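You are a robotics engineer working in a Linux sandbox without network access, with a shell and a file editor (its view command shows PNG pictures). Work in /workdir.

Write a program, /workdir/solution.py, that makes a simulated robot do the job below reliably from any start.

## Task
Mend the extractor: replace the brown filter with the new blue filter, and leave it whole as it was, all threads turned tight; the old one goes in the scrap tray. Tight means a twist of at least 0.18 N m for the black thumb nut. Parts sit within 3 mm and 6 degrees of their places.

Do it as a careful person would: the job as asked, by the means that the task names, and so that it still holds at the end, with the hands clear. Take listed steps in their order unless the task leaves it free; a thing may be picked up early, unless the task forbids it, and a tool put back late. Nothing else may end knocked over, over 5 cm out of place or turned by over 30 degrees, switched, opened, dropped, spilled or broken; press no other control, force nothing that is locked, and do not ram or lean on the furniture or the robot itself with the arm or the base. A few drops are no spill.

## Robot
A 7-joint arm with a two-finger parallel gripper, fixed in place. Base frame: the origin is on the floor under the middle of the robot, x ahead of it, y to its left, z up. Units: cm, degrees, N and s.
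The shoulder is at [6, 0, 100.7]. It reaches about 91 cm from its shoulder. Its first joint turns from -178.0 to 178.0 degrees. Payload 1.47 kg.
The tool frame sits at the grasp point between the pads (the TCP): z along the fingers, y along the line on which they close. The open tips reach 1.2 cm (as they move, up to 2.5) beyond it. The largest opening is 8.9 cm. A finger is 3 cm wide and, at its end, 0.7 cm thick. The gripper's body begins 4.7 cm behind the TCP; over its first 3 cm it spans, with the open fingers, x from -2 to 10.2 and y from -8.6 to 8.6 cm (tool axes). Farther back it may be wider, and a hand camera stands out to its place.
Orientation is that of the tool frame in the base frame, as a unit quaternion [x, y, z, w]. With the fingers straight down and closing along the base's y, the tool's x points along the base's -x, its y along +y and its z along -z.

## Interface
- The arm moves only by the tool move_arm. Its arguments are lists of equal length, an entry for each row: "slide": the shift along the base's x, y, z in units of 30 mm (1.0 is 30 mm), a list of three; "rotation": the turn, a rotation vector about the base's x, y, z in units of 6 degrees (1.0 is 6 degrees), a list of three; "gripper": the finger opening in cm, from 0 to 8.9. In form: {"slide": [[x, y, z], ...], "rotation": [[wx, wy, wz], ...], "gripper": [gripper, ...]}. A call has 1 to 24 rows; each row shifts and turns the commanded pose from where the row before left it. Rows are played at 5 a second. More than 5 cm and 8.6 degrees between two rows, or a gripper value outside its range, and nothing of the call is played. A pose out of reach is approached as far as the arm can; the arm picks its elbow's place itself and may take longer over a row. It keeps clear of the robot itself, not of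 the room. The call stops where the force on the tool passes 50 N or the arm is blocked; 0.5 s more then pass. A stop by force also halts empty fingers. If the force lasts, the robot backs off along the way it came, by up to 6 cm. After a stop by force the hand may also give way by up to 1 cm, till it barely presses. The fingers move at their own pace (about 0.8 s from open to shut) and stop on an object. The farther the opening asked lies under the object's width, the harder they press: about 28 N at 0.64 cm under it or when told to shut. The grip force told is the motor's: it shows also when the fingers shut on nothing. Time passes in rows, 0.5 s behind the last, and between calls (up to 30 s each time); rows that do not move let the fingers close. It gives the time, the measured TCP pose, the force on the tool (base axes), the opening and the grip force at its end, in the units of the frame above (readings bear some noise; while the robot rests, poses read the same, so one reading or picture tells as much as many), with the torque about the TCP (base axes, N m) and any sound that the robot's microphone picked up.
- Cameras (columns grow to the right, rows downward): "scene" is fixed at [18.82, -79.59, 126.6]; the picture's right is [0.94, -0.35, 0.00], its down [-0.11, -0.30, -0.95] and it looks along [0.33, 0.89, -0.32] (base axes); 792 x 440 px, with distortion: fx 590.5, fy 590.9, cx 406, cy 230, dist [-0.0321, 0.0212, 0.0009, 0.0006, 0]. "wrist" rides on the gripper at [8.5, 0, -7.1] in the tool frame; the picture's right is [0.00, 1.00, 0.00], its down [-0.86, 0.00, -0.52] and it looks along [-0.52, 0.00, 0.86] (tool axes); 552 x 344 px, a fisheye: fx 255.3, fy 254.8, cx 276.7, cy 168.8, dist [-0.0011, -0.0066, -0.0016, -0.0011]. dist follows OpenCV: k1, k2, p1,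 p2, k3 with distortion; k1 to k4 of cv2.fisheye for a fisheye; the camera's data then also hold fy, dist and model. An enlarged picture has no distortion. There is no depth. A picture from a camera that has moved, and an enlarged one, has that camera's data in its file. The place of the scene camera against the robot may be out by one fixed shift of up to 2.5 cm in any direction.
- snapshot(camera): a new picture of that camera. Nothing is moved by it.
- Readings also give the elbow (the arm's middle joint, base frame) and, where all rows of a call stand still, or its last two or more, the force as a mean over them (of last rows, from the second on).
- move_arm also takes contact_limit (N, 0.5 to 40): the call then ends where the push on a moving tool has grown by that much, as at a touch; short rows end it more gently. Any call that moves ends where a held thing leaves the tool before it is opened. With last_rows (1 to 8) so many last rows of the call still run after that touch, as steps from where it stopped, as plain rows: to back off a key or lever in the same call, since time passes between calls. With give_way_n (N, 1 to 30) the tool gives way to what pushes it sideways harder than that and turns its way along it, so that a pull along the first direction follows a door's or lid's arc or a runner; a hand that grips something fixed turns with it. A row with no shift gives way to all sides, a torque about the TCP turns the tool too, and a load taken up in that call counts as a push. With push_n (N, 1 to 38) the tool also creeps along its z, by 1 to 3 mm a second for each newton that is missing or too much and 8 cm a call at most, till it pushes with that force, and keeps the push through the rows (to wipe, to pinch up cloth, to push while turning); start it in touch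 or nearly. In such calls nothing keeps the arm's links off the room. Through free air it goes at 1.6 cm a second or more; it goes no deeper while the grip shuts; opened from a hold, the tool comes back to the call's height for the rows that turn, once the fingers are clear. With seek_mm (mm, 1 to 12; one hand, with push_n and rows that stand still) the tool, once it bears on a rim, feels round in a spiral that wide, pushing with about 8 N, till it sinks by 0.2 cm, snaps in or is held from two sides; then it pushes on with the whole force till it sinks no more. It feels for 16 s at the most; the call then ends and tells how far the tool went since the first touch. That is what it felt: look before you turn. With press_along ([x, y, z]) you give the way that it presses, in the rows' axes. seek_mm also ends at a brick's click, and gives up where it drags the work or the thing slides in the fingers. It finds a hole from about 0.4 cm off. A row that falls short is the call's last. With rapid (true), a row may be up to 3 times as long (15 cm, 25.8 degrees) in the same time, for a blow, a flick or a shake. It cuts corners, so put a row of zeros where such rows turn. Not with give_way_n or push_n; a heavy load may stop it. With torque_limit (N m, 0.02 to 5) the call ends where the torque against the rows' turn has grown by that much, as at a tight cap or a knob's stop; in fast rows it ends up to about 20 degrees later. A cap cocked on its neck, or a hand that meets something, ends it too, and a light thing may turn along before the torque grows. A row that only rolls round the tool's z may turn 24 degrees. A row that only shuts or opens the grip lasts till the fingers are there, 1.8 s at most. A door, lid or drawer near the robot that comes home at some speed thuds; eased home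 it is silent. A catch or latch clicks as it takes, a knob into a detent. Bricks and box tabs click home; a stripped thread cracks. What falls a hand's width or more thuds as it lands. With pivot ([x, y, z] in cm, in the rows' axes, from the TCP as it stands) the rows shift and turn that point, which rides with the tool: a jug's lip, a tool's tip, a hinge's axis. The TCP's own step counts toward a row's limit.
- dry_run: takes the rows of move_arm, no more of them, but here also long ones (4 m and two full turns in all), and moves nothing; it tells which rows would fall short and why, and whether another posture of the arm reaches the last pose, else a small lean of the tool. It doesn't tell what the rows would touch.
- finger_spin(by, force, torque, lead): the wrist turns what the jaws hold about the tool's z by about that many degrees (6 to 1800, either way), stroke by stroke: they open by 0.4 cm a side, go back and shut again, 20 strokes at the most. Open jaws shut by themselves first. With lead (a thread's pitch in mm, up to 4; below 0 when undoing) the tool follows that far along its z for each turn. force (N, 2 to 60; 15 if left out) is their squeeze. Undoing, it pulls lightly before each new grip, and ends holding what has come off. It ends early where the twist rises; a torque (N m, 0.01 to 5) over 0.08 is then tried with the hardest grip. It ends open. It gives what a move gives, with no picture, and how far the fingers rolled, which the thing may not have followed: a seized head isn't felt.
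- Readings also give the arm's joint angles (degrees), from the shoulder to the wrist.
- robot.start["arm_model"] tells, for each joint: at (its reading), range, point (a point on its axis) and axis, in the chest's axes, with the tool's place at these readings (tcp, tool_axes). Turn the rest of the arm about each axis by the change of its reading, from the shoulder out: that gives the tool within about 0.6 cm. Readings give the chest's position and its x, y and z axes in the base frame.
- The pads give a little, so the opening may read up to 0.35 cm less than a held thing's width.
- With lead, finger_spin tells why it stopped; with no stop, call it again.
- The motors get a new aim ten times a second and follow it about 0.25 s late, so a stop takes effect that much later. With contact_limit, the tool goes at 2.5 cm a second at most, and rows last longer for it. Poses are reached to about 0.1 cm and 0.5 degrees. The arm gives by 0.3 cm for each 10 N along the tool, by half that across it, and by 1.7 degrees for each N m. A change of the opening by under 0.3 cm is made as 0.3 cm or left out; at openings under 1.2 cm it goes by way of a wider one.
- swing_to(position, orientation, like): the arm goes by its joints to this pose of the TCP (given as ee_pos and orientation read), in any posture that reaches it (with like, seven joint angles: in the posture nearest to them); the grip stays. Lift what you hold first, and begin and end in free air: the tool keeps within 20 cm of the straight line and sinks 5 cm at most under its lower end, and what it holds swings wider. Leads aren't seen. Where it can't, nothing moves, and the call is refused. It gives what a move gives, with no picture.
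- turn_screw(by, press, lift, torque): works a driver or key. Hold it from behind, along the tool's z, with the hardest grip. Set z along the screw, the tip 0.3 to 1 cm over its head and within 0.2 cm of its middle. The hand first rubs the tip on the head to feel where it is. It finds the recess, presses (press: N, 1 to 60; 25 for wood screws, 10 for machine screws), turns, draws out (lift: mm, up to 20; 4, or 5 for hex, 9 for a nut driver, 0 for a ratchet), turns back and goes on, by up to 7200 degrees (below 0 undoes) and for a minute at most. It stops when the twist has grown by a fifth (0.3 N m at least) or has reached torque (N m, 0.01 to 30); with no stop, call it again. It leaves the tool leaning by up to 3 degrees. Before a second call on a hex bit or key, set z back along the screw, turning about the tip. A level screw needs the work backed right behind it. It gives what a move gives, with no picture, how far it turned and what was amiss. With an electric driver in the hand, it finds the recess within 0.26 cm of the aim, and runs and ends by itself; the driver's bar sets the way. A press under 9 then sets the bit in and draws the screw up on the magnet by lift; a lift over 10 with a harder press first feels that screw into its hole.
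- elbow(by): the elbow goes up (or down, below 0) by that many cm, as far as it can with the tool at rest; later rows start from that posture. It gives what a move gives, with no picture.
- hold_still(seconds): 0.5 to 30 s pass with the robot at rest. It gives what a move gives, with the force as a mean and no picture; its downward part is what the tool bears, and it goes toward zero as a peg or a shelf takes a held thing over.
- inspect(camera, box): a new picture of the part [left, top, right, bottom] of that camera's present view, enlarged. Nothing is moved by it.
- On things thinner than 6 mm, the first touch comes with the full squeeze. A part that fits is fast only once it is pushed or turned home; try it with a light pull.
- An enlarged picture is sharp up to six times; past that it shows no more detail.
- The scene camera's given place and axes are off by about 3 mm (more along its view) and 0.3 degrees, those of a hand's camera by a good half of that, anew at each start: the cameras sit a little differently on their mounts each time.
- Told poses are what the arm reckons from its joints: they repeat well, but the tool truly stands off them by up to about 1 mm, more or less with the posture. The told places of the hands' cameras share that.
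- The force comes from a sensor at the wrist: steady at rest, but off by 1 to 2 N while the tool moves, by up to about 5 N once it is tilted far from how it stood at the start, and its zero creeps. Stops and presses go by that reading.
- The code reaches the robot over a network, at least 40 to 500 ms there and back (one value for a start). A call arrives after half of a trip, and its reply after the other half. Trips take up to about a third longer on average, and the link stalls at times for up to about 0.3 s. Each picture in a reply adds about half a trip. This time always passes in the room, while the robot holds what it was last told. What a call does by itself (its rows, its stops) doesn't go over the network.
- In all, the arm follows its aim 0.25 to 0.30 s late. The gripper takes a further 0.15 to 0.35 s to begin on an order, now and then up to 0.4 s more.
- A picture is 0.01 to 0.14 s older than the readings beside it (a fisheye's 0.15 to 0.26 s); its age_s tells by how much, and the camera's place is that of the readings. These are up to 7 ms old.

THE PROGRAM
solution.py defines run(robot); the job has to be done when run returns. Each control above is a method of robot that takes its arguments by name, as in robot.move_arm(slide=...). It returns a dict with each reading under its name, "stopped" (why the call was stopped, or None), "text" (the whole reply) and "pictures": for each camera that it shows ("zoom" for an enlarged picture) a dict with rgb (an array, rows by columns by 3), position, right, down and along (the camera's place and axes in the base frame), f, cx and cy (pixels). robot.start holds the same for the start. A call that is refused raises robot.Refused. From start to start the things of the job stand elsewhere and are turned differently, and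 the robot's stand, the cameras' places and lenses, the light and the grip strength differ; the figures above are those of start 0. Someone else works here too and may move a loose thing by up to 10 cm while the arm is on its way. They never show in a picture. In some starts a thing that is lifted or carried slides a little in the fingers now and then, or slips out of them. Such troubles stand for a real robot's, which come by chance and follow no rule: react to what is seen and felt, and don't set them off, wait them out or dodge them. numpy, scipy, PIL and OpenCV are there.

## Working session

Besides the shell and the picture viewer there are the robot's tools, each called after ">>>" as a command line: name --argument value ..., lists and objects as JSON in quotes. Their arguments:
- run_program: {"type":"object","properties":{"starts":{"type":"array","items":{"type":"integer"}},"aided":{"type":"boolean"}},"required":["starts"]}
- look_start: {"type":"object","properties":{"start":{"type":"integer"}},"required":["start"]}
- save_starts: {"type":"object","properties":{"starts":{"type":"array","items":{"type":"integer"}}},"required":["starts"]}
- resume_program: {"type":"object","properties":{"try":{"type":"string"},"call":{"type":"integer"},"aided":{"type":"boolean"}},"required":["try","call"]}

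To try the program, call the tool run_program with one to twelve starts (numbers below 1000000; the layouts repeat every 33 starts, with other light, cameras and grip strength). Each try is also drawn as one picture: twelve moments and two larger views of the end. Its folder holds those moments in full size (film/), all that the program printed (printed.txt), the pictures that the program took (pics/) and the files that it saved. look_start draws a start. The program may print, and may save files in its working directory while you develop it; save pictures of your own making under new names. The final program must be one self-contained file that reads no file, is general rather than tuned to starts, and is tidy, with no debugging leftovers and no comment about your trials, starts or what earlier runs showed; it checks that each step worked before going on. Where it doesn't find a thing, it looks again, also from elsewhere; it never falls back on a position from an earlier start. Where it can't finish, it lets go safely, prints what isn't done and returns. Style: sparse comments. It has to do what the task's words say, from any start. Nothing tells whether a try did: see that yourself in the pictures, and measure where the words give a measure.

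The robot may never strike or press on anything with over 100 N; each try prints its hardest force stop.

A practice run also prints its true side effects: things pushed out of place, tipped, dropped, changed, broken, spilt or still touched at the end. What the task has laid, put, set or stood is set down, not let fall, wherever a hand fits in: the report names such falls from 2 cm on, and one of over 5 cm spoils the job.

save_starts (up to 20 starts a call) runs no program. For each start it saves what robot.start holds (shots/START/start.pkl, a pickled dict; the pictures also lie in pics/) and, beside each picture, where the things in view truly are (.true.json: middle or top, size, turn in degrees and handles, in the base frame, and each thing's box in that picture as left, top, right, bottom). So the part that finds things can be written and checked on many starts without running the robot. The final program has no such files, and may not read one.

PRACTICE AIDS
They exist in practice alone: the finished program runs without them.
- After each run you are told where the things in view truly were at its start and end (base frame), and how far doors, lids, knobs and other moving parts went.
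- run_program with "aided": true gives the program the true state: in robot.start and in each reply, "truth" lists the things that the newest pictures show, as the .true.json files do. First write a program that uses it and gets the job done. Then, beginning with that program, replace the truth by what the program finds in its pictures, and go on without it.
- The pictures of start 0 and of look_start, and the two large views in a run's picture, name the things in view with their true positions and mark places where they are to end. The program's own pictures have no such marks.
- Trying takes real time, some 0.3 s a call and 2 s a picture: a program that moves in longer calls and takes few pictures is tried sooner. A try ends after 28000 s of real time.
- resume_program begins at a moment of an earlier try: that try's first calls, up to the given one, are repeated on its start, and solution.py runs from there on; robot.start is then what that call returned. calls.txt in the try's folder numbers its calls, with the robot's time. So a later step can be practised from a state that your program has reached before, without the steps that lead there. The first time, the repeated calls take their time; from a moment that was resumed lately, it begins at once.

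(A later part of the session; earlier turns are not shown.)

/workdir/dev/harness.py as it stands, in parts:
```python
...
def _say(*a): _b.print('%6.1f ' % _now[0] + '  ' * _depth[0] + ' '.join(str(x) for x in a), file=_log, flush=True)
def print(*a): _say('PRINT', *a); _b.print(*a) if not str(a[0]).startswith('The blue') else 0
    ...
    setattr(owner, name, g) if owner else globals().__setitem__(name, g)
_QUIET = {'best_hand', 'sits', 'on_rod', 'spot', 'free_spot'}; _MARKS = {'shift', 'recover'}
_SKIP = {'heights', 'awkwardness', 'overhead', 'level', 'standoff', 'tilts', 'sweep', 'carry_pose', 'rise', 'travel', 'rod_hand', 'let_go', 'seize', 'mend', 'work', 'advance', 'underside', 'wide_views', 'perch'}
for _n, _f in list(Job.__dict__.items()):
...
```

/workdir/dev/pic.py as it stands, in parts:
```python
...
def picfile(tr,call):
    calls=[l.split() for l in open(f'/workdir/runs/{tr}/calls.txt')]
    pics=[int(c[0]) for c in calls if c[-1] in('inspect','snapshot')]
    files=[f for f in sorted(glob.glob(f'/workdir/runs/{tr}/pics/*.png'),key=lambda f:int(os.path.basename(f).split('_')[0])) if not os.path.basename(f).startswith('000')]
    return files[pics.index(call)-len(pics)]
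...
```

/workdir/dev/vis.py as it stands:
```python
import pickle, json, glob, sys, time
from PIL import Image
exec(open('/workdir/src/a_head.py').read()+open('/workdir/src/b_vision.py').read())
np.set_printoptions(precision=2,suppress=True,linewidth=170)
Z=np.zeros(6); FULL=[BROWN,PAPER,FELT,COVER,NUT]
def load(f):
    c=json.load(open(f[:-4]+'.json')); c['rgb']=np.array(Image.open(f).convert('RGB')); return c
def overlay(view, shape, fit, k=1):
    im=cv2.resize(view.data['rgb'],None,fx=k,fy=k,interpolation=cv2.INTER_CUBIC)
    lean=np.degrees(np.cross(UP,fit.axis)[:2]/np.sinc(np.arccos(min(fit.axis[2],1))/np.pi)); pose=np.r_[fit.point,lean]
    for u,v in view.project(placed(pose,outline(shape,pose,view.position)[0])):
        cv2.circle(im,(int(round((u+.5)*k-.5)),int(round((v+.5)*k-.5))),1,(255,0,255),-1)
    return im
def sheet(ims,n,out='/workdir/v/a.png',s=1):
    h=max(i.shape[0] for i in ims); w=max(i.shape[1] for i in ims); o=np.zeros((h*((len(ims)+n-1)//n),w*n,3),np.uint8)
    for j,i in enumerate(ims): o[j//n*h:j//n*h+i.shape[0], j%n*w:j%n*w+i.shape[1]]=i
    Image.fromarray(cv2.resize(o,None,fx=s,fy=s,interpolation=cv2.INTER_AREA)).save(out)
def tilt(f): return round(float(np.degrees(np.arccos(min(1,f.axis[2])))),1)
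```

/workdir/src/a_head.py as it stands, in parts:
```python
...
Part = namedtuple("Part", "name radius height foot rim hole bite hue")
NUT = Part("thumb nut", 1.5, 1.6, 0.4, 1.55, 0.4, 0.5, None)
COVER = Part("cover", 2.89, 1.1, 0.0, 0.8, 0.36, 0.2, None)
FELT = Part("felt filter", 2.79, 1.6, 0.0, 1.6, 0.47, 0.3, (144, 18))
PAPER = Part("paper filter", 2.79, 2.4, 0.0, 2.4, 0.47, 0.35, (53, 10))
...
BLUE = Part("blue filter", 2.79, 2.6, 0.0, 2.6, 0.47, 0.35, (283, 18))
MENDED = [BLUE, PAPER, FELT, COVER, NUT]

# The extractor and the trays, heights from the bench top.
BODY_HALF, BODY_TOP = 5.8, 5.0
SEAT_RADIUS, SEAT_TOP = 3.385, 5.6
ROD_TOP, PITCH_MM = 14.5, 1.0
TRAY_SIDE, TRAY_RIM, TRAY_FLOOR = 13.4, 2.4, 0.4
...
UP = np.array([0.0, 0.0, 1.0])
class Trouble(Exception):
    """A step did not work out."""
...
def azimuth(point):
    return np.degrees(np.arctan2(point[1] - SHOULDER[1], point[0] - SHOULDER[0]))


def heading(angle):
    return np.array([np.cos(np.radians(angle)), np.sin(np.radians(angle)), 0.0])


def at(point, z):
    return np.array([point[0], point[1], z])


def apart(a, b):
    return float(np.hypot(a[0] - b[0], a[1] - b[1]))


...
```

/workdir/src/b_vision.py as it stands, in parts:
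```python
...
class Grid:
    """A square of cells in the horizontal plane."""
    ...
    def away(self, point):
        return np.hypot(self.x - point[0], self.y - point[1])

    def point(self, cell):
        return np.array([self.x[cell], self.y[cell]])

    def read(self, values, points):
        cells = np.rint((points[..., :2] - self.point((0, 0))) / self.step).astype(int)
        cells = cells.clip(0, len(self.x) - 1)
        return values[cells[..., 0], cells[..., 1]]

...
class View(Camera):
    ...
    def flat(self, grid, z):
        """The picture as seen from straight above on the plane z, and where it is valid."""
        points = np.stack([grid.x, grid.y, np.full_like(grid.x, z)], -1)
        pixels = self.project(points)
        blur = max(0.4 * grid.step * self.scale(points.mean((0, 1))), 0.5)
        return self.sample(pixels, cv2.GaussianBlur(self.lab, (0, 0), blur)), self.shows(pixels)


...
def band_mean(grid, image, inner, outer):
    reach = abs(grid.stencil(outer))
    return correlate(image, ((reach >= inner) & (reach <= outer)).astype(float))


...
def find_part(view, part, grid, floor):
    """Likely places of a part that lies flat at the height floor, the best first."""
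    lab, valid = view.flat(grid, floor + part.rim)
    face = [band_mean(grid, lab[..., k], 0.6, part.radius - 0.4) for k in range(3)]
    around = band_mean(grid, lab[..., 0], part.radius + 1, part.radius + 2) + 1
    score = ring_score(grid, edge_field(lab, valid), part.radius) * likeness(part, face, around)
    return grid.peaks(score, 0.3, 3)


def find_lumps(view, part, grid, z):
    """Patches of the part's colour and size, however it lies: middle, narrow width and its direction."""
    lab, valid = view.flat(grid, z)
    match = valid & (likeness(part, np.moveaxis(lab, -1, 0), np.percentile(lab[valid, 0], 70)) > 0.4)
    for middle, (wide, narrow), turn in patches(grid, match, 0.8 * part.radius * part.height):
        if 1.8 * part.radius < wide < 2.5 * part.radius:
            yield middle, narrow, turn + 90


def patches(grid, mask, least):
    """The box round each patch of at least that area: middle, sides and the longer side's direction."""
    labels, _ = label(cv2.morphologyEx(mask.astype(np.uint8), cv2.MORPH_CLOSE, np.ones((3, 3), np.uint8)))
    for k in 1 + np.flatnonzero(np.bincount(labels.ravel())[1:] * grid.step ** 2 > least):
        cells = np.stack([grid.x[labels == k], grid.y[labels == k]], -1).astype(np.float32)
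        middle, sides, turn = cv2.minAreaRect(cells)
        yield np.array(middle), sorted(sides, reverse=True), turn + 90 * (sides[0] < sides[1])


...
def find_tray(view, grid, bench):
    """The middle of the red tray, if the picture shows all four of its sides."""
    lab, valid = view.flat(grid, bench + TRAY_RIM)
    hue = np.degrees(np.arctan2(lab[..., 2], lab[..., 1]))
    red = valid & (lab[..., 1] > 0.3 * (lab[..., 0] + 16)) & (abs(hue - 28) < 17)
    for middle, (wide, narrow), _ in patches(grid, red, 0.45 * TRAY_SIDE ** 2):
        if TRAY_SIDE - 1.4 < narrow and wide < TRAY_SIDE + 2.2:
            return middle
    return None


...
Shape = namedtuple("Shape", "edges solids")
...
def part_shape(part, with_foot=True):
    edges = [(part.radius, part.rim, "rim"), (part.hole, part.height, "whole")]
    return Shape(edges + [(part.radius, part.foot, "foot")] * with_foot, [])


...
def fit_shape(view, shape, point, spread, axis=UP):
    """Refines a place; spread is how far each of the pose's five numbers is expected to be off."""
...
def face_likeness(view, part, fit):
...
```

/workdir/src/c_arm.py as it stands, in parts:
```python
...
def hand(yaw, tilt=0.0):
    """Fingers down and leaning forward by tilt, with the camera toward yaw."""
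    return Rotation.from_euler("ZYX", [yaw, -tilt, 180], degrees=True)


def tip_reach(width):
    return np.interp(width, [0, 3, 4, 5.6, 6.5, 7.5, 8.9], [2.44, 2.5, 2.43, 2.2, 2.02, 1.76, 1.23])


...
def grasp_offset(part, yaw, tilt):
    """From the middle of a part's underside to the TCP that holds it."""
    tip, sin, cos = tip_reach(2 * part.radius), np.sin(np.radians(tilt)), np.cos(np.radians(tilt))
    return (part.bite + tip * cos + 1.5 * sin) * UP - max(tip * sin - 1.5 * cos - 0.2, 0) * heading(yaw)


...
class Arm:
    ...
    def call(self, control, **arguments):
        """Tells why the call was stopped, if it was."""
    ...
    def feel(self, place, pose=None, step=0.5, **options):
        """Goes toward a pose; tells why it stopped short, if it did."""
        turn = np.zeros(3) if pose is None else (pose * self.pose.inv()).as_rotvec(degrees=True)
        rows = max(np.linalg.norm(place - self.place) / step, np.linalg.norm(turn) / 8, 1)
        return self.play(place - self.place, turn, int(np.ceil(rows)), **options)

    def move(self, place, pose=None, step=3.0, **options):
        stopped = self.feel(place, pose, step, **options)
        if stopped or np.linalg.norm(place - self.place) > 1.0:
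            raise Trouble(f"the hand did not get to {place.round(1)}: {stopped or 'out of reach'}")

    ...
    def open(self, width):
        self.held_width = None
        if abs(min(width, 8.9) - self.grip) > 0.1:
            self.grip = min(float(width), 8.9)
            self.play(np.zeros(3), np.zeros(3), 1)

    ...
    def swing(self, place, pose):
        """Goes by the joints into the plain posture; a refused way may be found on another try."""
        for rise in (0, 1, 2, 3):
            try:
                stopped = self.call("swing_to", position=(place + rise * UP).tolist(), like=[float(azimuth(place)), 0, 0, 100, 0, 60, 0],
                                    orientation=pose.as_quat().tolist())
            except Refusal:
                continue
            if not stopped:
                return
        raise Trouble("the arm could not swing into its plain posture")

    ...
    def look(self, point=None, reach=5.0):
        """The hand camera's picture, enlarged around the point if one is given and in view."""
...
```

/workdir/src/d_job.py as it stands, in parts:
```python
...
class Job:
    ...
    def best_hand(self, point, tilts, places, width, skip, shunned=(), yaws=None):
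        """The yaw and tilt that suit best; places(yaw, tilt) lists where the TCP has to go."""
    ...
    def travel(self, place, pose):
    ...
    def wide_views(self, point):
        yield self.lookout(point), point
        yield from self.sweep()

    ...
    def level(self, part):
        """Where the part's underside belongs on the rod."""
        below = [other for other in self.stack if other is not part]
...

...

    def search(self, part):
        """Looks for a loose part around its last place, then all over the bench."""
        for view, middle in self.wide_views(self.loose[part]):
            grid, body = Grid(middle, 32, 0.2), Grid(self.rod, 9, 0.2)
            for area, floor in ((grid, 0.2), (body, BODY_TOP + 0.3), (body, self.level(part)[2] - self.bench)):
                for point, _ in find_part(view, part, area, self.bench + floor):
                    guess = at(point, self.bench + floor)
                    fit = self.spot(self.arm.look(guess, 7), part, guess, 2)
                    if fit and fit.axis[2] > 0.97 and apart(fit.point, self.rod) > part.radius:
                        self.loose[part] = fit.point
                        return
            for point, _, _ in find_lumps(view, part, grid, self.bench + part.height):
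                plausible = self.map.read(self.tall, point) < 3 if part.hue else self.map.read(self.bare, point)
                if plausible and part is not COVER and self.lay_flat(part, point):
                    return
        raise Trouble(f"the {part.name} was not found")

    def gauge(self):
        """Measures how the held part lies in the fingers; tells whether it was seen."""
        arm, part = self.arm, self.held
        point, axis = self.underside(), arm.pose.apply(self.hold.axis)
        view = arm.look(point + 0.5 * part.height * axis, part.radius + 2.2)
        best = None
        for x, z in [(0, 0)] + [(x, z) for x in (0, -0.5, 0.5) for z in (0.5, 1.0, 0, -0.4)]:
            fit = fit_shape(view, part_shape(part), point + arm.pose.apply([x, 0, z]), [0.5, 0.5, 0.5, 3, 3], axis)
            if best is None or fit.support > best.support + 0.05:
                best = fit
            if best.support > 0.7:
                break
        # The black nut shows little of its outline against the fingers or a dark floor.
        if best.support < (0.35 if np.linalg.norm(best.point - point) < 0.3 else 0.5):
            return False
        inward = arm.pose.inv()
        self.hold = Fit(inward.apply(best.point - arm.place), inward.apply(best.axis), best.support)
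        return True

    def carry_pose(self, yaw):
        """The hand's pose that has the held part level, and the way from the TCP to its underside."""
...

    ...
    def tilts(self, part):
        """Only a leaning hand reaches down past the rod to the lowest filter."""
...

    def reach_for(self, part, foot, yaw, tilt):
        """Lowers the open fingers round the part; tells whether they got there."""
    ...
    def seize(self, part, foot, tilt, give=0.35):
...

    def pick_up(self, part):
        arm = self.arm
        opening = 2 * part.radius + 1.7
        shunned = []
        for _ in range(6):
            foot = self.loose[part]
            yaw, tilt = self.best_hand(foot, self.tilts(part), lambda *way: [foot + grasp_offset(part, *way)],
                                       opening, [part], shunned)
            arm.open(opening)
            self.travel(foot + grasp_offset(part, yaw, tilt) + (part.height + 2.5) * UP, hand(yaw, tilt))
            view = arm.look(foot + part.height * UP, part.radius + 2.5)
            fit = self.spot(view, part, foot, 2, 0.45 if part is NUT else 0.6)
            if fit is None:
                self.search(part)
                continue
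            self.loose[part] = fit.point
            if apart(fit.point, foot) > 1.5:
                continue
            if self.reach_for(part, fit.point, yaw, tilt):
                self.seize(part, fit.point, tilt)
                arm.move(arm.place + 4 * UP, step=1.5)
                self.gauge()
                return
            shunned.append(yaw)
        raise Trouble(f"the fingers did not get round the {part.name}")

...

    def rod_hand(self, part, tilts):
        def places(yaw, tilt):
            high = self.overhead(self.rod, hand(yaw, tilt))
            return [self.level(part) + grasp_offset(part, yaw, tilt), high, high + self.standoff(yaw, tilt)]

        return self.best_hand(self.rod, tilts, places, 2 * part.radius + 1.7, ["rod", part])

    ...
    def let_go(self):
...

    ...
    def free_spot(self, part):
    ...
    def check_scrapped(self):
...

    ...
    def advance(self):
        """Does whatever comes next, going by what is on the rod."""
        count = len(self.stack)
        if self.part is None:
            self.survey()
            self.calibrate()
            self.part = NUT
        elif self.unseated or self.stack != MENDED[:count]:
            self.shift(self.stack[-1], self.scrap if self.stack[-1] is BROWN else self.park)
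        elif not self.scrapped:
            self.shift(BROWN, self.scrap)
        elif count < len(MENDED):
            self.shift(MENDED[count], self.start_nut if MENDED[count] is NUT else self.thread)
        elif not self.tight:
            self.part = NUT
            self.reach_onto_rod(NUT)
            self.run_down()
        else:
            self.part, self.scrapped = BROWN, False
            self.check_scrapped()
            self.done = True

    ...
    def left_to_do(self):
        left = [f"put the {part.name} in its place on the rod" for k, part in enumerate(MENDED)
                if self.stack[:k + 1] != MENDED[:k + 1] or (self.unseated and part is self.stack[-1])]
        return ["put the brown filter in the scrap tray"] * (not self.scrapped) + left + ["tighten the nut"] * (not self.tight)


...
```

View /workdir/v/a.png

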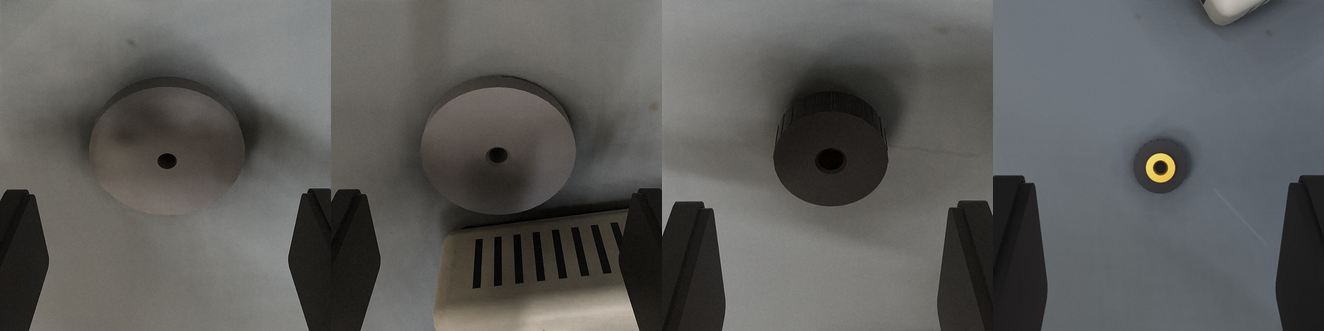

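```bash
cd /workdir && cat > dev/flip.py <<'EOF'
exec(open('/workdir/dev/vis.py').read())
sys.path.insert(0,'/workdir/dev'); from pic import picfile
import re
from multiprocessing import Pool
def one(d):
    out=[]; tr=d.split('/')[-1]; L=open(d+'/log.txt').read().split('\n'); mount=Z; part=None; tilt={}; pos={}; inpick=False
    for i,l in enumerate(L):
        m=re.search(r'mount \[(.*)\]',l)
        if m: mount=np.array(m.group(1).split(),float)
        m=re.search(r'TRUE (.*) \[(.*)\] yaw \S+ tilt (\S+)',l)
        if m: k='cover' if 'cover' in m.group(1) else 'thumb' if 'nut' in m.group(1) else ''; tilt[k]=float(m.group(3)); pos[k]=np.array(m.group(2).split(),float)
        m=re.search(r'^\s*\S+ ( *)> pick_up (\w+)',l)
        if m: part=m.group(2); ind=len(m.group(1)); inpick=True
        if re.search(r'> (reach_for|over_rod|shift|recover)',l): inpick=False
        m=re.search(r'^\s*\S+ ( *)#(\d+) inspect',l)
        if m and inpick and part in('cover','thumb') and len(m.group(1))==ind+2:
            P=COVER if part=='cover' else NUT
            try: v=View(load(picfile(tr,int(m.group(2)))),mount)
            except Exception as e: continue
            c=pos[part]-P.height/2*UP
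            if np.linalg.norm(v.position-c)>30: continue
            r=[]
            for Q in (P,P._replace(foot=P.height-P.rim,rim=P.height-P.foot)):
                fits=[fit_shape(v,part_shape(Q),at(p,c[2]),[1,1,.3,3,3]) for p,_ in find_part(v,P,Grid(c,P.radius+4,0.12),c[2])]
                f=max(fits,key=lambda f:f.support,default=None); r.append(round(f.support,2) if f else 0)
            out.append((part,tilt[part],*r,round(r[1]-r[0],2),tr,int(m.group(2))))
    return out
if __name__=='__main__':
    R=sum(Pool(6).map(one,[d for p in sys.argv[1:] for d in sorted(glob.glob('/workdir/runs/%s*'%p))]),[])
    for part in('cover','thumb'):
        up=sorted([r for r in R if r[0]==part and r[1]<20],key=lambda r:r[4]); print(part,len(up),'median',up[len(up)//2][2:5]); [print('  ',r) for r in up[-4:]]
        [print('  flipped',r) for r in R if r[0]==part and r[1]>20]
EOF
nproc; OMP_NUM_THREADS=1 python3 dev/flip.py 014 015 017 018 019 2>&1 | sed 's/np.float64//g' | tail -40
```

```text
2
  flipped ('thumb', 180.0, (0.22), (0.14), (-0.08), '018_start1009', 306)
  flipped ('thumb', 180.0, (0.2), (0.14), (-0.06), '018_start1009', 328)
  flipped ('thumb', 180.0, (0.21), (0.13), (-0.08), '018_start1009', 350)
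  flipped ('thumb', 180.0, (0.2), (0.13), (-0.07), '018_start1009', 373)
  flipped ('thumb', 180.0, (0.22), (0.19), (-0.03), '018_start1009', 418)
  flipped ('thumb', 180.0, (0.23), (0.16), (-0.07), '018_start1009', 442)
  flipped ('thumb', 180.0, (0.22), (0.16), (-0.06), '018_start1009', 465)
  flipped ('thumb', 180.0, (0.22), (0.19), (-0.03), '018_start1009', 488)
  flipped ('thumb', 180.0, (0.24), (0.14), (-0.1), '018_start1009', 510)
  flipped ('thumb', 180.0, (0.2), (0.16), (-0.04), '018_start1009', 533)
  flipped ('thumb', 180.0, (0.21), (0.21), (0.0), '018_start1009', 576)
  flipped ('thumb', 180.0, (0.22), (0.19), (-0.03), '018_start1009', 599)
  flipped ('thumb', 180.0, (0.21), (0.17), (-0.04), '018_start1009', 623)
  flipped ('thumb', 180.0, (0.21), (0.08), (-0.13), '018_start1009', 645)
  flipped ('thumb', 179.0, (0.22), (0.13), (-0.09), '018_start1009', 668)
  flipped ('thumb', 180.0, (0.22), (0.17), (-0.05), '018_start1009', 691)
  flipped ('thumb', 179.0, (0.19), (0.13), (-0.06), '018_start1009', 735)
  flipped ('thumb', 180.0, (0.2), (0.18), (-0.02), '018_start1009', 758)
  flipped ('thumb', 180.0, (0.2), (0.14), (-0.06), '018_start1009', 781)
  flipped ('thumb', 180.0, (0.22), (0.15), (-0.07), '018_start1009', 804)
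  flipped ('thumb', 180.0, (0.22), (0.18), (-0.04), '018_start1009', 826)
  flipped ('thumb', 180.0, (0.23), (0.15), (-0.08), '018_start1009', 849)
  flipped ('thumb', 180.0, (0.24), (0.15), (-0.09), '018_start1009', 892)
  flipped ('thumb', 180.0, (0.22), (0.2), (-0.02), '018_start1009', 915)
  flipped ('thumb', 180.0, (0.21), (0.15), (-0.06), '018_start1009', 938)
  flipped ('thumb', 180.0, (0.19), (0.15), (-0.04), '018_start1009', 961)
  flipped ('thumb', 180.0, (0.23), (0.12), (-0.11), '018_start1009', 984)
  flipped ('thumb', 180.0, (0.19), (0.1), (-0.09), '018_start1009', 1007)
  flipped ('thumb', 180.0, (0.19), (0.14), (-0.05), '018_start1009', 1050)
  flipped ('thumb', 180.0, (0.2), (0.12), (-0.08), '018_start1009', 1072)
  flipped ('thumb', 180.0, (0.24), (0.16), (-0.08), '018_start1009', 1095)
  flipped ('thumb', 180.0, (0.24), (0.18), (-0.06), '018_start1009', 1118)
  flipped ('thumb', 180.0, (0.22), (0.19), (-0.03), '018_start1009', 1140)
  flipped ('thumb', 180.0, (0.23), (0.16), (-0.07), '018_start1009', 1163)
  flipped ('thumb', 180.0, (0.22), (0.18), (-0.04), '018_start1009', 1207)
  flipped ('thumb', 180.0, (0.2), (0.14), (-0.06), '018_start1009', 1229)
  flipped ('thumb', 179.0, (0.24), (0.16), (-0.08), '018_start1009', 1252)
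  flipped ('thumb', 180.0, (0.22), (0.13), (-0.09), '018_start1009', 1274)
  flipped ('thumb', 180.0, (0.22), (0.17), (-0.05), '018_start1009', 1296)
  flipped ('thumb', 180.0, (0.21), (0.15), (-0.06), '018_start1009', 1320)
```

```bash
cd /workdir && OMP_NUM_THREADS=1 python3 dev/flip.py 014 015 017 018 019 2>&1 | sed 's/np.float64//g' | grep -v "018_start1009" | head -24; sed -n '100,125p' runs/018_start1009/log.txt | cut -c1-170
```

```text
cover 40 median ((0.8), (0.54), (-0.26))
   ('cover', 0.0, (0.91), (0.71), (-0.2), '017_start25', 193)
   ('cover', 0.0, (0.95), (0.78), (-0.17), '015_start11', 190)
   ('cover', 0.0, (0.92), (0.76), (-0.16), '017_start27', 212)
   ('cover', 0.0, (0.96), (0.82), (-0.14), '015_start12', 197)
  flipped ('cover', 180.0, (0.86), (0.61), (-0.25), '019_start1012', 210)
  flipped ('cover', 180.0, (0.86), (0.6), (-0.26), '019_start1012', 243)
  flipped ('cover', 180.0, (0.81), (0.55), (-0.26), '019_start1012', 259)
thumb 58 median ((0.81), (0.74), (-0.07))
   ('thumb', 0.0, (0.64), (0.64), (0.0), '019_start1018', 213)
   ('thumb', 0.0, (0.59), (0.61), (0.02), '015_start5', 278)
   ('thumb', 0.0, (0.8), (0.82), (0.02), '017_start19', 219)
   ('thumb', 0.0, (0.68), (0.73), (0.05), '015_start10', 217)
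 251.0       #35 move  [ 42.53  20.75 107.06] y30 t30.1 F [0.5, 0.9, -0.2] Tz -0.03 w 4.64 j3/7 7.1 -5.6 
 251.0       #36 snapshot {}
 251.0     < find_part [[[35.24 28.24] 0.51] [[45.24 10.84] 0.42] [[28.04 15.64] 0.36]] 
 251.0     #37 inspect {'box': [180, 161, 258, 239]}
 251.0     < find_part [[[35.12 28.24] 0.40]] 
 251.0     < fit_shape Fit([34.99 28.09 74.29] lean 0.3 sup 0.18) 
 251.0     #38 inspect {'box': [296, 161, 374, 239]}
 251.0     < find_part [[[45.24 10.6 ] 0.32]] 
 251.0     < fit_shape Fit([45.04 10.46 74.3 ] lean 0.1 sup 0.16) 
 251.0     #39 inspect {'box': [223, 229, 301, 307]}
 251.0     < find_part [[[28.28 15.52] 0.33]] 
 251.0     < fit_shape Fit([28.15 15.52 74.3 ] lean 0.0 sup 0.10) 
 251.0     < find_part [] 
 251.0     < find_part [] 
 251.0     > lay_flat thumb nut [45.53 27.18]
 255.0       #40 move  [ 45.5   27.23 100.07] y34 t30.0 F [0.5, 0.7, 0.3] Tz -0.02 w 4.64 j3/7 11.4 -5.4 
 255.0       #41 inspect {'box': [214, 126, 340, 252]}
 255.0       < best_hand [34.41 0] 
 257.1       #42 move  [ 45.49  27.2  100.08] y34 t30.1 F [0.5, 0.8, 0.4] Tz -0.02 w 5.16 j3/7 11.4 -5.4 
 258.9       #43 move  [45.79 27.08 94.18] y35 t0.1 F [0.4, 0.2, -0.2] Tz 0.0 w 5.16 j3/7 13.6 0.7 
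 260.7       #44 move  [45.61 27.28 87.03] y34 t-0.4 F [0.5, 0.1, 0.1] Tz 0.01 w 5.16 j3/7 13.6 2.3 
 262.9       #45 move {'contact_limit': 6} [45.69 27.08 84.09] y34 t-0.1 F [0.2, 0.0, 0.2] Tz 0.01 w 5.16 j3/7 13.2 2.5 
 266.7       #46 move {'contact_limit': 3.5} [45.71 27.21 77.08] y34 t-0.1 F [0.5, 0.0, 0.4] Tz 0.0 w 5.16 j3/7 11.7 5.1 
 268.8       #47 move  [45.7  27.21 77.09] y34 t-0.1 F [0.5, 0.0, 0.5] Tz 0.0 w 2.96 j3/7 11.7 5.1 
 270.4       #48 move  [45.69 27.28 81.14] y34 t-0.1 F [0.5, 0.1, -0.1] Tz 0.0 w 2.96 j3/7 12.9 3.7 
 270.4             TRUE black thumb nut [45.5 27.2 78.9] yaw 115.0 tilt 180
```

```bash
cd /workdir && python3 - <<'EOF'
import re
s=open('dev/flip.py').read()
a=s.index("            r=[]"); b=s.index("    return out")
s=s[:a]+'''            r=[]
            BR=Part('b',0.78,1.6,1.2,1.6,0.3,0,(88,12))
            for Q in (P,P._replace(foot=P.height-P.rim,rim=P.height-P.foot)):
                fits=[fit_shape(v,part_shape(Q),at(p,c[2]),[1,1,.3,3,3]) for p,_ in find_part(v,Q,Grid(c,P.radius+4,0.12),c[2])]
                f=max(fits,key=lambda f:f.support,default=None); r.append(round(f.support,2) if f else 0)
                if Q is P: f0=f
            if P is COVER and f0:
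                h=fit_shape(v,Shape([(P.hole,P.height,'whole')],[]),f0.point,[.01,.01,1,.01,.01],f0.axis); x=round(h.point[2]-f0.point[2],2)
            else:
                g=Grid(c,2,0.05); lab,_=v.flat(g,c[2]+1.6); m=(g.away(c)>0.5)&(g.away(c)<0.65); q=np.median(lab[m],0); x=(round(float(np.hypot(*q[1:])/(q[0]+16)),2),round(float(np.degrees(np.arctan2(q[2],q[1])))))
            out.append((part,tilt[part],*r,round(r[1]-r[0],2),x,tr,int(m.group(2)) if P is COVER else 0))
'''+s[b:]
s=s.replace("[print('  ',r) for r in up[-4:]]","[print('  ',r) for r in up[-3:]]; print(sorted(r[5] for r in up)[:4],sorted(r[5] for r in up)[-4:])").replace("[print('  flipped',r) for r in R if r[0]==part and r[1]>20]","[print('  flipped',r) for r in list({(r[6],r[7]):r for r in R if r[0]==part and r[1]>20}.values())]")
open('dev/flip.py','w').write(s)
EOF
OMP_NUM_THREADS=1 python3 dev/flip.py 014 015 017 018 019 2>&1 | sed 's/np.float64//g' | head -30
```

```text
cover 40 median ((0.86), (0.68), (-0.18))
   ('cover', 0.0, (0.95), (0.81), (-0.14), (-0.04), '015_start11', 190)
   ('cover', 0.0, (0.96), (0.82), (-0.14), (-0.05), '015_start12', 197)
   ('cover', 0.0, (0.96), (0.83), (-0.13), (-0.05), '017_start21', 192)
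[(-0.05), (-0.05), (-0.05), (-0.05)] [(-0.03), (-0.03), (-0.03), (-0.03)]
  flipped ('cover', 180.0, (0.86), (0.92), (0.06), (-0.31), '019_start1012', 210)
  flipped ('cover', 180.0, (0.86), (0.93), (0.07), (-0.03), '019_start1012', 243)
  flipped ('cover', 180.0, (0.81), (0.9), (0.09), (-0.02), '019_start1012', 259)
thumb 58 median ((0.81), (0.74), (-0.07))
   ('thumb', 0.0, (0.8), (0.81), (0.01), (0.07, 67), '017_start19', 0)
   ('thumb', 0.0, (0.68), (0.72), (0.04), (0.04, 98), '015_start10', 0)
   ('thumb', 0.0, (0.59), (0.64), (0.05), (0.04, 90), '015_start5', 0)
[(0.02, -149), (0.02, 21), (0.02, 23), (0.02, 26)] [(0.1, 77), (0.1, 82), (0.1, 87), (0.11, 82)]
  flipped ('thumb', 180.0, (0.21), (0.21), (0.0), (0.67, 80), '018_start1009', 0)
```

```bash
cd /workdir && rm -rf src_v2 && cp -r src src_v2 && python3 - <<'EOF'
def sub(f, a, b):
    s = open(f).read(); assert s.count(a) == 1, (f, a, s.count(a)); open(f, 'w').write(s.replace(a, b))
H, V, A, J = 'src/a_head.py', 'src/b_vision.py', 'src/c_arm.py', 'src/d_job.py'
sub(H, '''MENDED = [BLUE, PAPER, FELT, COVER, NUT]
''', '''MENDED = [BLUE, PAPER, FELT, COVER, NUT]
# What shows when they lie upside down: the cover's flat side, the nut's brass insert.
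UPTURNED = {COVER: COVER._replace(foot=0.3, rim=1.1),
            NUT: NUT._replace(radius=0.78, foot=1.2, rim=1.6, hole=0.3, hue=(80, 12))}
''')
sub(V, '''    face = [band_mean(grid, lab[..., k], 0.6, part.radius - 0.4) for k in range(3)]
''', '''    face = [band_mean(grid, lab[..., k], part.hole + 0.15, 0.8 * part.radius) for k in range(3)]
''')
sub(V, '''    for middle, (wide, narrow), turn in patches(grid, match, 0.8 * part.radius * part.height):
''', '''    for middle, (wide, narrow), turn in patches(grid, match, 0.8 * part.radius * part.height, part.height):
''')
sub(V, '''def patches(grid, mask, least):
    """The box round each patch of at least that area: middle, sides and the longer side's direction."""
    labels, _ = label(cv2.morphologyEx(mask.astype(np.uint8), cv2.MORPH_CLOSE, np.ones((3, 3), np.uint8)))
''', '''def patches(grid, mask, least, gap):
    """The box round each patch of at least that area: middle, sides and the longer side's direction."""
    bridge = cv2.getStructuringElement(cv2.MORPH_ELLIPSE, (int(gap / grid.step) | 1,) * 2)
    labels, _ = label(cv2.morphologyEx(mask.astype(np.uint8), cv2.MORPH_CLOSE, bridge))
''')
sub(V, "patches(grid, red, 0.45 * TRAY_SIDE ** 2):", "patches(grid, red, 0.45 * TRAY_SIDE ** 2, 1.0):")
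sub(A, '''    tip, sin, cos = tip_reach(2 * part.radius), np.sin(np.radians(tilt)), np.cos(np.radians(tilt))
    return (part.bite + tip * cos + 1.5 * sin) * UP - max(tip * sin - 1.5 * cos - 0.2, 0) * heading(yaw)
''', '''    tip, sin, cos = tip_reach(2 * part.radius), np.sin(np.radians(tilt)), np.cos(np.radians(tilt))
    return (part.bite + tip * cos + 1.5 * abs(sin)) * UP - max(tip * sin - 1.5 * cos - 0.2, 0) * heading(yaw)
''')
sub(A, '''        for rise in (0, 1, 2, 3):
            try:
                stopped = self.call("swing_to", position=(place + rise * UP).tolist(), like=[float(azimuth(place)), 0, 0, 100, 0, 60, 0],
                                    orientation=pose.as_quat().tolist())
''', '''        plain = [float(azimuth(place)), 0, 0, 100, 0, 60, 0]
        for rise in (0, 1, 2, 3):
            try:
                stopped = self.call("swing_to", position=(place + rise * UP).tolist(),
                                    orientation=pose.as_quat().tolist(), like=plain)
''')
s = open(J).read()
a, b = s.index("    def search(self, part):"), s.index("    def gauge(self):")
s = s[:a] + '''    def taken(self, point, part):
        """Whether the rod or another part is known to be there."""
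        others = [place for other, place in self.loose.items() if other is not part]
        return min(apart(point, place) for place in [self.rod, *others]) < part.radius

    def spot_anywhere(self, view, part, grid):
        """The part's fit, if it lies flat on the bench, on the extractor or on the stack."""
        body = Grid(self.rod, 9, 0.2)
        floors = (grid, self.bench + 0.2), (body, self.bench + BODY_TOP + 0.3), (body, self.level(part)[2])
        for side in {part, UPTURNED.get(part, part)}:
            for area, floor in floors:
                for point, _ in find_part(view, side, area, floor):
                    fit = self.spot(self.arm.look(at(point, floor), 7), side, at(point, floor), 2)
                    if fit and fit.axis[2] > 0.97 and not self.taken(fit.point, part):
                        return fit
        return None

    def search(self, part):
        """Looks for a loose part around its last place, then all over the bench."""
        for view, middle in self.wide_views(self.loose[part]):
            grid = Grid(middle, 32, 0.2)
            fit = self.spot_anywhere(view, part, grid)
            if fit:
                self.loose[part] = fit.point
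                return
            for point, _, _ in find_lumps(view, part, grid, self.bench + part.height):
                was_clear = self.map.read(self.tall, point) < 3 if part.hue else self.map.read(self.bare, point)
                if was_clear and part is not COVER and not self.taken(point, part) and self.lay_flat(part, point):
                    return
        raise Trouble(f"the {part.name} was not found")

''' + s[b:]
a, b = s.index("    def pick_up(self, part):"), s.index("    def rod_hand(self")
s = s[:a] + '''    def hover(self, part, tilts, shunned=()):
        """Brings the open fingers over a loose part; tells the yaw and the tilt."""
        foot, opening = self.loose[part], 2 * part.radius + 1.7
        yaw, tilt = self.best_hand(foot, tilts, lambda *way: [foot + grasp_offset(part, *way)],
                                   opening, [part], shunned)
        self.arm.open(opening)
        self.travel(foot + grasp_offset(part, yaw, tilt) + (part.height + 2.5) * UP, hand(yaw, tilt))
        return yaw, tilt

    def pick_up(self, part):
        arm = self.arm
        shunned = []
        for _ in range(8):
            foot = self.loose[part]
            yaw, tilt = self.hover(part, self.tilts(part), shunned)
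            view = arm.look(foot + part.height * UP, part.radius + 2.5)
            fit = self.spot(view, part, foot, 2, 0.45 if part is NUT else 0.6)
            upturned = part in UPTURNED and self.spot(view, UPTURNED[part], foot, 2)
            if upturned and (fit is None or upturned.support > fit.support):
                self.loose[part] = upturned.point
                self.turn_over(part)
            elif fit is None:
                self.search(part)
            elif apart(fit.point, foot) > 1.5:
                self.loose[part] = fit.point
            elif self.reach_for(part, fit.point, yaw, tilt):
                self.seize(part, fit.point, tilt)
                arm.move(arm.place + 4 * UP, step=1.5)
                self.gauge()
                return
            else:
                shunned.append(yaw)
        raise Trouble(f"the fingers did not get round the {part.name}")

    def turn_over(self, part):
        """Takes a part with the hand leaning back, and tips it forward past the vertical."""
        yaw, tilt = self.hover(part, [-38])
        if self.reach_for(part, self.loose[part], yaw, tilt):
            self.seize(part, self.loose[part], tilt)
            self.tip_down(part, 68)

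    def lay_flat(self, part, near):
        """Takes a part that leans or stands on edge across its width, and lays it down in the open."""
        arm = self.arm
        floor = at(near, self.bench + BODY_TOP * (apart(near, self.rod) < BODY_HALF + 1))
        self.travel(at(near, self.bench + 26), hand(azimuth(near), 30))
        lumps = find_lumps(arm.look(floor, 9), part, Grid(near, 8, 0.1), floor[2] + part.height)
        lump = next((lump for lump in lumps if not self.taken(lump[0], part)), None)
        if lump is None:
            return False
        middle, narrow, turn = lump
        place, opening = at(middle, floor[2] + 3), 2 * part.radius + 2.2
        yaw, _ = self.best_hand(place, [0], lambda *_: [place], opening, [part], [turn + 90],
                                turn + np.arange(0, 360, 90 if narrow < 1.85 * part.radius else 15))
        arm.open(opening)
        self.travel(place + 7 * UP, hand(yaw))
        if arm.feel(place, contact_limit=3.5):
            arm.move(arm.place + 0.7 * UP)
        self.seize(part, arm.place - grasp_offset(part, yaw, 0), 0, give=2 * part.radius - 1)
        self.tip_down(part, 60 if narrow < 1.7 * part.radius else 0)
        return True

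    def tip_down(self, part, tilt):
        """Lowers the held part onto a free spot with the hand leaning by tilt, and lets it settle."""
        arm = self.arm
        arm.move(arm.place + 4 * UP, step=1.5)
        spot = self.free_spot(part)
        yaw, _ = self.best_hand(spot, [tilt], lambda *_: [spot + 2.5 * UP], 2 * part.radius + 1.5, [part])
        self.travel(spot + 8 * UP, hand(yaw, tilt))
        arm.feel(spot + UP, step=0.3, contact_limit=3)
        self.let_go()
        arm.move(arm.place + 6 * UP, step=1.5)
        self.loose[part] = spot

''' + s[b:]
s = s.replace('''        return ["put the brown filter in the scrap tray"] * (not self.scrapped) + left + ["tighten the nut"] * (not self.tight)
''', '''        if not self.scrapped:
            left.insert(0, "put the brown filter in the scrap tray")
        return left if self.tight else left + ["tighten the nut"]
''')
open(J, 'w').write(s)
EOF
cat > dev/r.py <<'EOF'

# staged upsets on starts 3000..3999
if 3000 <= _start < 4000:
    _park, _scrap, _hit = Job.park, Job.scrap, set()
    def _park2(self, part):
        _park(self, part)
        if part in _hit: return
        _hit.add(part)
        if part in (NUT, COVER): _say('STAGE flip', part.name); self.turn_over(part)
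        elif part is (PAPER, FELT)[_start % 2]: _edge(self, part)
        if part is PAPER and _start % 3 == 0: _edge(self, BLUE)
    def _edge(self, part):
        _say('STAGE edge', part.name); yaw, tilt = self.hover(part, [-35])
        if self.reach_for(part, self.loose[part], yaw, tilt): self.seize(part, self.loose[part], tilt); self.tip_down(part, 55)
    def _scrap2(self, part):
        if part in _hit or _start % 3 == 0: return _scrap(self, part)
        _hit.add(part); _say('STAGE rim'); arm = self.arm
        point = at(self.tray, self.bench) + 5.6 * heading(_start * 37)
        pose, offset = self.carry_pose(azimuth(point)); self.travel(point - offset + 5 * UP, pose); arm.feel(point - offset, contact_limit=3)
        self.loose[part] = point; self.let_go(); arm.move(arm.place + 6 * UP); self.check_scrapped()
    Job.park, Job.scrap = _park2, _scrap2
EOF
dev/build.sh dev dev/r.py; python3 - <<'EOF'
import pickle,glob
d=pickle.load(open(sorted(glob.glob('/workdir/shots/*/start.pkl'))[0],'rb')); print([j['range'] for j in d['arm_model']['joints']] if 'joints' in d['arm_model'] else d['arm_model'].keys())
EOF
cat > dev/t.py <<'EOF'
exec(open('/workdir/dev/vis.py').read())
for n in (157,163):
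    v=View(load(f'/workdir/runs/019_start1013/pics/{n}_wrist.png'),Z); print(n,list(find_lumps(v,BLUE,Grid((55,40),32,.2),76.6)))
sys.path.insert(0,'/workdir/dev'); from pic import picfile
for c in (36,41,306):
    v=View(load(picfile('018_start1009',c)),Z); T=UPTURNED[NUT]
    f=find_part(v,T,Grid((45,22),32 if c==36 else 7,.2 if c==36 else .12),74.2); print(c,f,[(fit_shape(v,part_shape(T),at(p,74.2),[1,1,.3,3,3]),face_likeness(v,T,fit_shape(v,part_shape(T),at(p,74.2),[1,1,.3,3,3]))) for p,_ in f[:1]])
EOF
python3 dev/t.py
```

```text
dict_keys(['at', 'range', 'point', 'axis', 'slides', 'tcp', 'tool_axes'])
157 [(array([52.9 , 50.26]), 4.010929107666016, 105.94529247283936)]
163 [(array([53.04, 50.08]), 2.8257699012756348, 103.39249515533447)]
36 [] []
41 [(array([45.48, 27.04]), 0.6339830842457141)] [(Fit(point=array([45.58, 27.18, 74.22]), axis=array([-0., -0.,  1.]), support=np.float64(0.4791666666666667)), 0.5893595814704895)]
306 [(array([43.08, 20.92]), 0.9680212382262425)] [(Fit(point=array([43.23, 20.98, 74.45]), axis=array([0.01, 0.01, 1.  ]), support=np.float64(0.8541666666666666)), 0.9997360110282898)]
```

```bash
cd /workdir && cat > dev/t.py <<'EOF'
exec(open('/workdir/dev/vis.py').read())
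sys.path.insert(0,'/workdir/dev'); from pic import picfile
import re
mount=np.array(re.search(r'mount \[(.*)\]',open('runs/018_start1009/log.txt').read()).group(1).split(),float)
v=View(load(picfile('018_start1009',306)),mount); ims=[]
for R,h in((.78,.3),(.8,.3),(.82,.3),(.8,.35),(.8,.4),(.85,.35)):
    T=UPTURNED[NUT]._replace(radius=R,hole=h); p=find_part(v,T,Grid((45,22),7,.12),74.0)[0][0]; f=fit_shape(v,part_shape(T),at(p,74),[1,1,.3,3,3]); print(R,h,f)
    if not ims: ims.append(overlay(v,part_shape(T),f))
sheet(ims,1)
EOF
python3 dev/t.py
```

```text
0.78 0.3 Fit(point=array([43.09, 20.98, 74.35]), axis=array([0.01, 0.01, 1.  ]), support=np.float64(0.8541666666666666))
0.8 0.3 Fit(point=array([42.98, 20.92, 74.21]), axis=array([0.02, 0.01, 1.  ]), support=np.float64(0.8541666666666666))
0.82 0.3 Fit(point=array([42.9 , 20.86, 74.04]), axis=array([0.01, 0.01, 1.  ]), support=np.float64(0.8125))
0.8 0.35 Fit(point=array([42.94, 20.89, 74.07]), axis=array([0.01, 0.  , 1.  ]), support=np.float64(1.0))
0.8 0.4 Fit(point=array([42.93, 20.88, 74.11]), axis=array([0., 0., 1.]), support=np.float64(0.9375))
0.85 0.35 Fit(point=array([42.78, 20.81, 73.81]), axis=array([-0., -0.,  1.]), support=np.float64(0.9791666666666666))
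```

View /workdir/v/a.png

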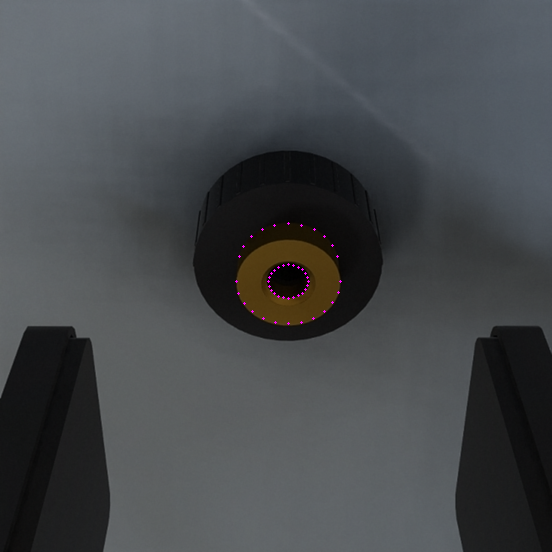

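```bash
cd /workdir && python3 - <<'EOF'
def sub(f, a, b):
    s = open(f).read(); assert s.count(a) == 1, (f, a, s.count(a)); open(f, 'w').write(s.replace(a, b))
H, V, A, J = 'src/a_head.py', 'src/b_vision.py', 'src/c_arm.py', 'src/d_job.py'
sub(H, "radius=0.78, foot=1.2, rim=1.6, hole=0.3,", "radius=0.8, foot=1.2, rim=1.6, hole=0.35,")
sub(J, '''        floors = (grid, self.bench + 0.2), (body, self.bench + BODY_TOP + 0.3), (body, self.level(part)[2])
        for side in {part, UPTURNED.get(part, part)}:
            for area, floor in floors:
                for point, _ in find_part(view, side, area, floor):
                    fit = self.spot(self.arm.look(at(point, floor), 7), side, at(point, floor), 2)
                    if fit and fit.axis[2] > 0.97 and not self.taken(fit.point, part):
                        return fit
        return None
''', '''        floors = (grid, self.bench + 0.2), (body, self.bench + BODY_TOP + 0.3), (body, self.level(part)[2])
        for area, floor in floors:
            for point, _ in find_part(view, part, area, floor):
                fit = self.spot(self.arm.look(at(point, floor), 7), part, at(point, floor), 2)
                if fit and fit.axis[2] > 0.97 and not self.taken(fit.point, part):
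                    return fit
        return None
''')
EOF
sed -i "s/_QUIET = {'best_hand',/_QUIET = {'best_hand', 'spot_anywhere',/; s/_SKIP = {'heights',/_SKIP = {'heights', 'taken',/" dev/harness.py; dev/build.sh dev dev/r.py; python3 -c "
import pickle,glob
d=pickle.load(open(sorted(glob.glob('/workdir/shots/*/start.pkl'))[0],'rb')); print(d['arm_model']['range'])"
```

```text
[[-175.0, 175.0], [-116.0, 118.0], [-175.0, 175.0], [-3.0, 181.0], [-175.0, 175.0], [-95.0, 178.0], [-175.0, 175.0]]
```

>>> run_program --starts '[3000,3001,3002,3003]' --aided true

```text
start 3000: the program ran to its end; ended at 1069 s after 400 calls; force stops 0; side effects: none; picture: runs/020_start3000/film.png
truly, at the start (base frame, cm): white fume extractor middle [42.8, 47.0, 81.3], turned -61.0 degrees; blue filter middle [49.8, 65.0, 75.7], turned -111.0 degrees; pleated paper filter middle [42.8, 47.0, 83.4], turned -61.0 degrees; green felt filter middle [42.8, 47.0, 85.4], turned -61.0 degrees; grey filter cover middle [42.8, 47.0, 86.7], turned -61.0 degrees; black thumb nut middle [42.8, 47.0, 88.1], turned -61.0 degrees; brown filter middle [42.8, 47.0, 80.9], turned -61.0 degrees; scrap tray top [48.0, 13.4, 74.4], turned -103.0 degrees; scrap tray middle [48.0, 13.4, 75.2], turned -103.0 degrees; extractor leaflet middle [77.7, 30.6, 87.3], turned -108.0 degrees
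truly, at the end (base frame, cm): white fume extractor middle [42.8, 47.0, 81.3], turned -61.0 degrees; blue filter middle [42.8, 47.1, 80.9], turned -86.0 degrees; pleated paper filter middle [42.8, 47.1, 83.4], turned -65.0 degrees; green felt filter middle [42.7, 47.1, 85.4], turned -61.0 degrees; grey filter cover middle [42.8, 47.1, 86.7], turned -14.0 degrees; black thumb nut middle [42.8, 47.0, 88.1], turned -41.0 degrees; brown filter middle [48.0, 13.4, 75.7], turned -125.0 degrees; scrap tray top [48.0, 13.4, 74.4], turned -103.0 degrees; extractor leaflet middle [77.7, 30.6, 87.3], turned -108.0 degrees; scrap tray middle [48.0, 13.4, 75.2], turned -103.0 degrees
3000 calls 397 sim 1068.8 done True troubles 0 []

start 3001: the program ran to its end; ended at 1066 s after 396 calls; force stops 0; side effects: none; picture: runs/020_start3001/film.png
truly, at the start (base frame, cm): white fume extractor middle [58.2, 45.5, 81.3], turned -97.0 degrees; blue filter middle [63.4, 63.1, 75.7], turned -59.0 degrees; pleated paper filter middle [58.2, 45.5, 83.4], turned -97.0 degrees; green felt filter middle [58.2, 45.5, 85.4], turned -97.0 degrees; grey filter cover middle [58.2, 45.5, 86.7], turned -97.0 degrees; black thumb nut middle [58.2, 45.5, 88.1], turned -97.0 degrees; brown filter middle [58.2, 45.5, 80.9], turned -97.0 degrees; scrap tray top [59.1, 13.2, 74.4], turned -88.0 degrees
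truly, at the end (base frame, cm): white fume extractor middle [58.2, 45.5, 81.3], turned -97.0 degrees; blue filter middle [58.2, 45.4, 80.9], turned -66.0 degrees; pleated paper filter middle [58.2, 45.4, 83.4], turned -96.0 degrees; green felt filter middle [58.2, 45.5, 85.4], turned -7.0 degrees; grey filter cover middle [58.2, 45.5, 86.7], turned -100.0 degrees; black thumb nut middle [58.2, 45.5, 88.1], turned -109.0 degrees; brown filter middle [59.3, 13.1, 75.7], turned -167.0 degrees; scrap tray top [59.2, 13.1, 74.4], turned -88.0 degrees; scrap tray middle [59.2, 13.1, 75.2], turned -88.0 degrees
3001 calls 396 sim 1065.7 done True troubles 1 ['500:the brown filter is not in the scrap tray']

start 3002: the program ran to its end; ended at 1054 s after 416 calls; force stops 0; side effects: none; picture: runs/020_start3002/film.png
truly, at the start (base frame, cm): white fume extractor middle [48.1, 22.6, 81.3], turned -44.0 degrees; blue filter middle [48.8, 51.2, 75.7], turned -61.0 degrees; pleated paper filter middle [48.1, 22.6, 83.4], turned -44.0 degrees; green felt filter middle [48.1, 22.6, 85.4], turned -44.0 degrees; grey filter cover middle [48.1, 22.6, 86.7], turned -44.0 degrees; black thumb nut middle [48.1, 22.6, 88.1], turned -44.0 degrees; brown filter middle [48.1, 22.6, 80.9], turned -44.0 degrees; scrap tray top [50.9, 0.2, 74.4], turned -74.0 degrees; spares tray middle [48.8, 51.2, 74.6], turned -61.0 degrees
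truly, at the end (base frame, cm): white fume extractor middle [48.1, 22.6, 81.3], turned -44.0 degrees; blue filter middle [48.2, 22.7, 80.9], turned -112.0 degrees; pleated paper filter middle [48.2, 22.6, 83.4], turned -179.0 degrees; green felt filter middle [48.2, 22.6, 85.4], turned -51.0 degrees; grey filter cover middle [48.1, 22.6, 86.7], turned -95.0 degrees; black thumb nut middle [48.1, 22.6, 88.1], turned -29.0 degrees; brown filter middle [51.0, 0.3, 75.7], turned 35.0 degrees; scrap tray top [50.9, 0.3, 74.4], turned -74.0 degrees; scrap tray middle [50.9, 0.3, 75.2], turned -74.0 degrees; extractor leaflet middle [83.0, 14.1, 87.3], turned -89.0 degrees
3002 calls 416 sim 1053.8 done True troubles 2 ['788:the part slipped out of the fingers']

start 3003: the program ran to its end; ended at 1162 s after 401 calls; force stops 0; side effects: none; picture: runs/020_start3003/film.png
truly, at the start (base frame, cm): white fume extractor middle [57.5, 25.5, 81.3], turned -56.0 degrees; blue filter middle [49.9, 61.9, 75.7], turned -83.0 degrees; pleated paper filter middle [57.5, 25.5, 83.4], turned -56.0 degrees; green felt filter middle [57.5, 25.5, 85.4], turned -56.0 degrees; grey filter cover middle [57.5, 25.5, 86.7], turned -56.0 degrees; black thumb nut middle [57.5, 25.5, 88.1], turned -56.0 degrees; brown filter middle [57.5, 25.5, 80.9], turned -56.0 degrees; scrap tray top [53.8, 4.7, 74.4], turned -107.0 degrees
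truly, at the end (base frame, cm): white fume extractor middle [57.5, 25.4, 81.3], turned -56.0 degrees; blue filter middle [57.5, 25.4, 80.9], turned -165.0 degrees; pleated paper filter middle [57.6, 25.4, 83.4], turned -55.0 degrees; green felt filter middle [57.5, 25.5, 85.4], turned -143.0 degrees; grey filter cover middle [57.5, 25.5, 86.7], turned -58.0 degrees; black thumb nut middle [57.5, 25.4, 88.1], turned -94.0 degrees; brown filter middle [53.9, 4.7, 75.7], turned -77.0 degrees; scrap tray top [53.8, 4.7, 74.4], turned -107.0 degrees; scrap tray middle [53.8, 4.7, 75.2], turned -107.0 degrees; extractor leaflet middle [83.7, 29.6, 87.3], turned -73.0 degrees
3003 calls 401 sim 1161.8 done True troubles 0 []
```

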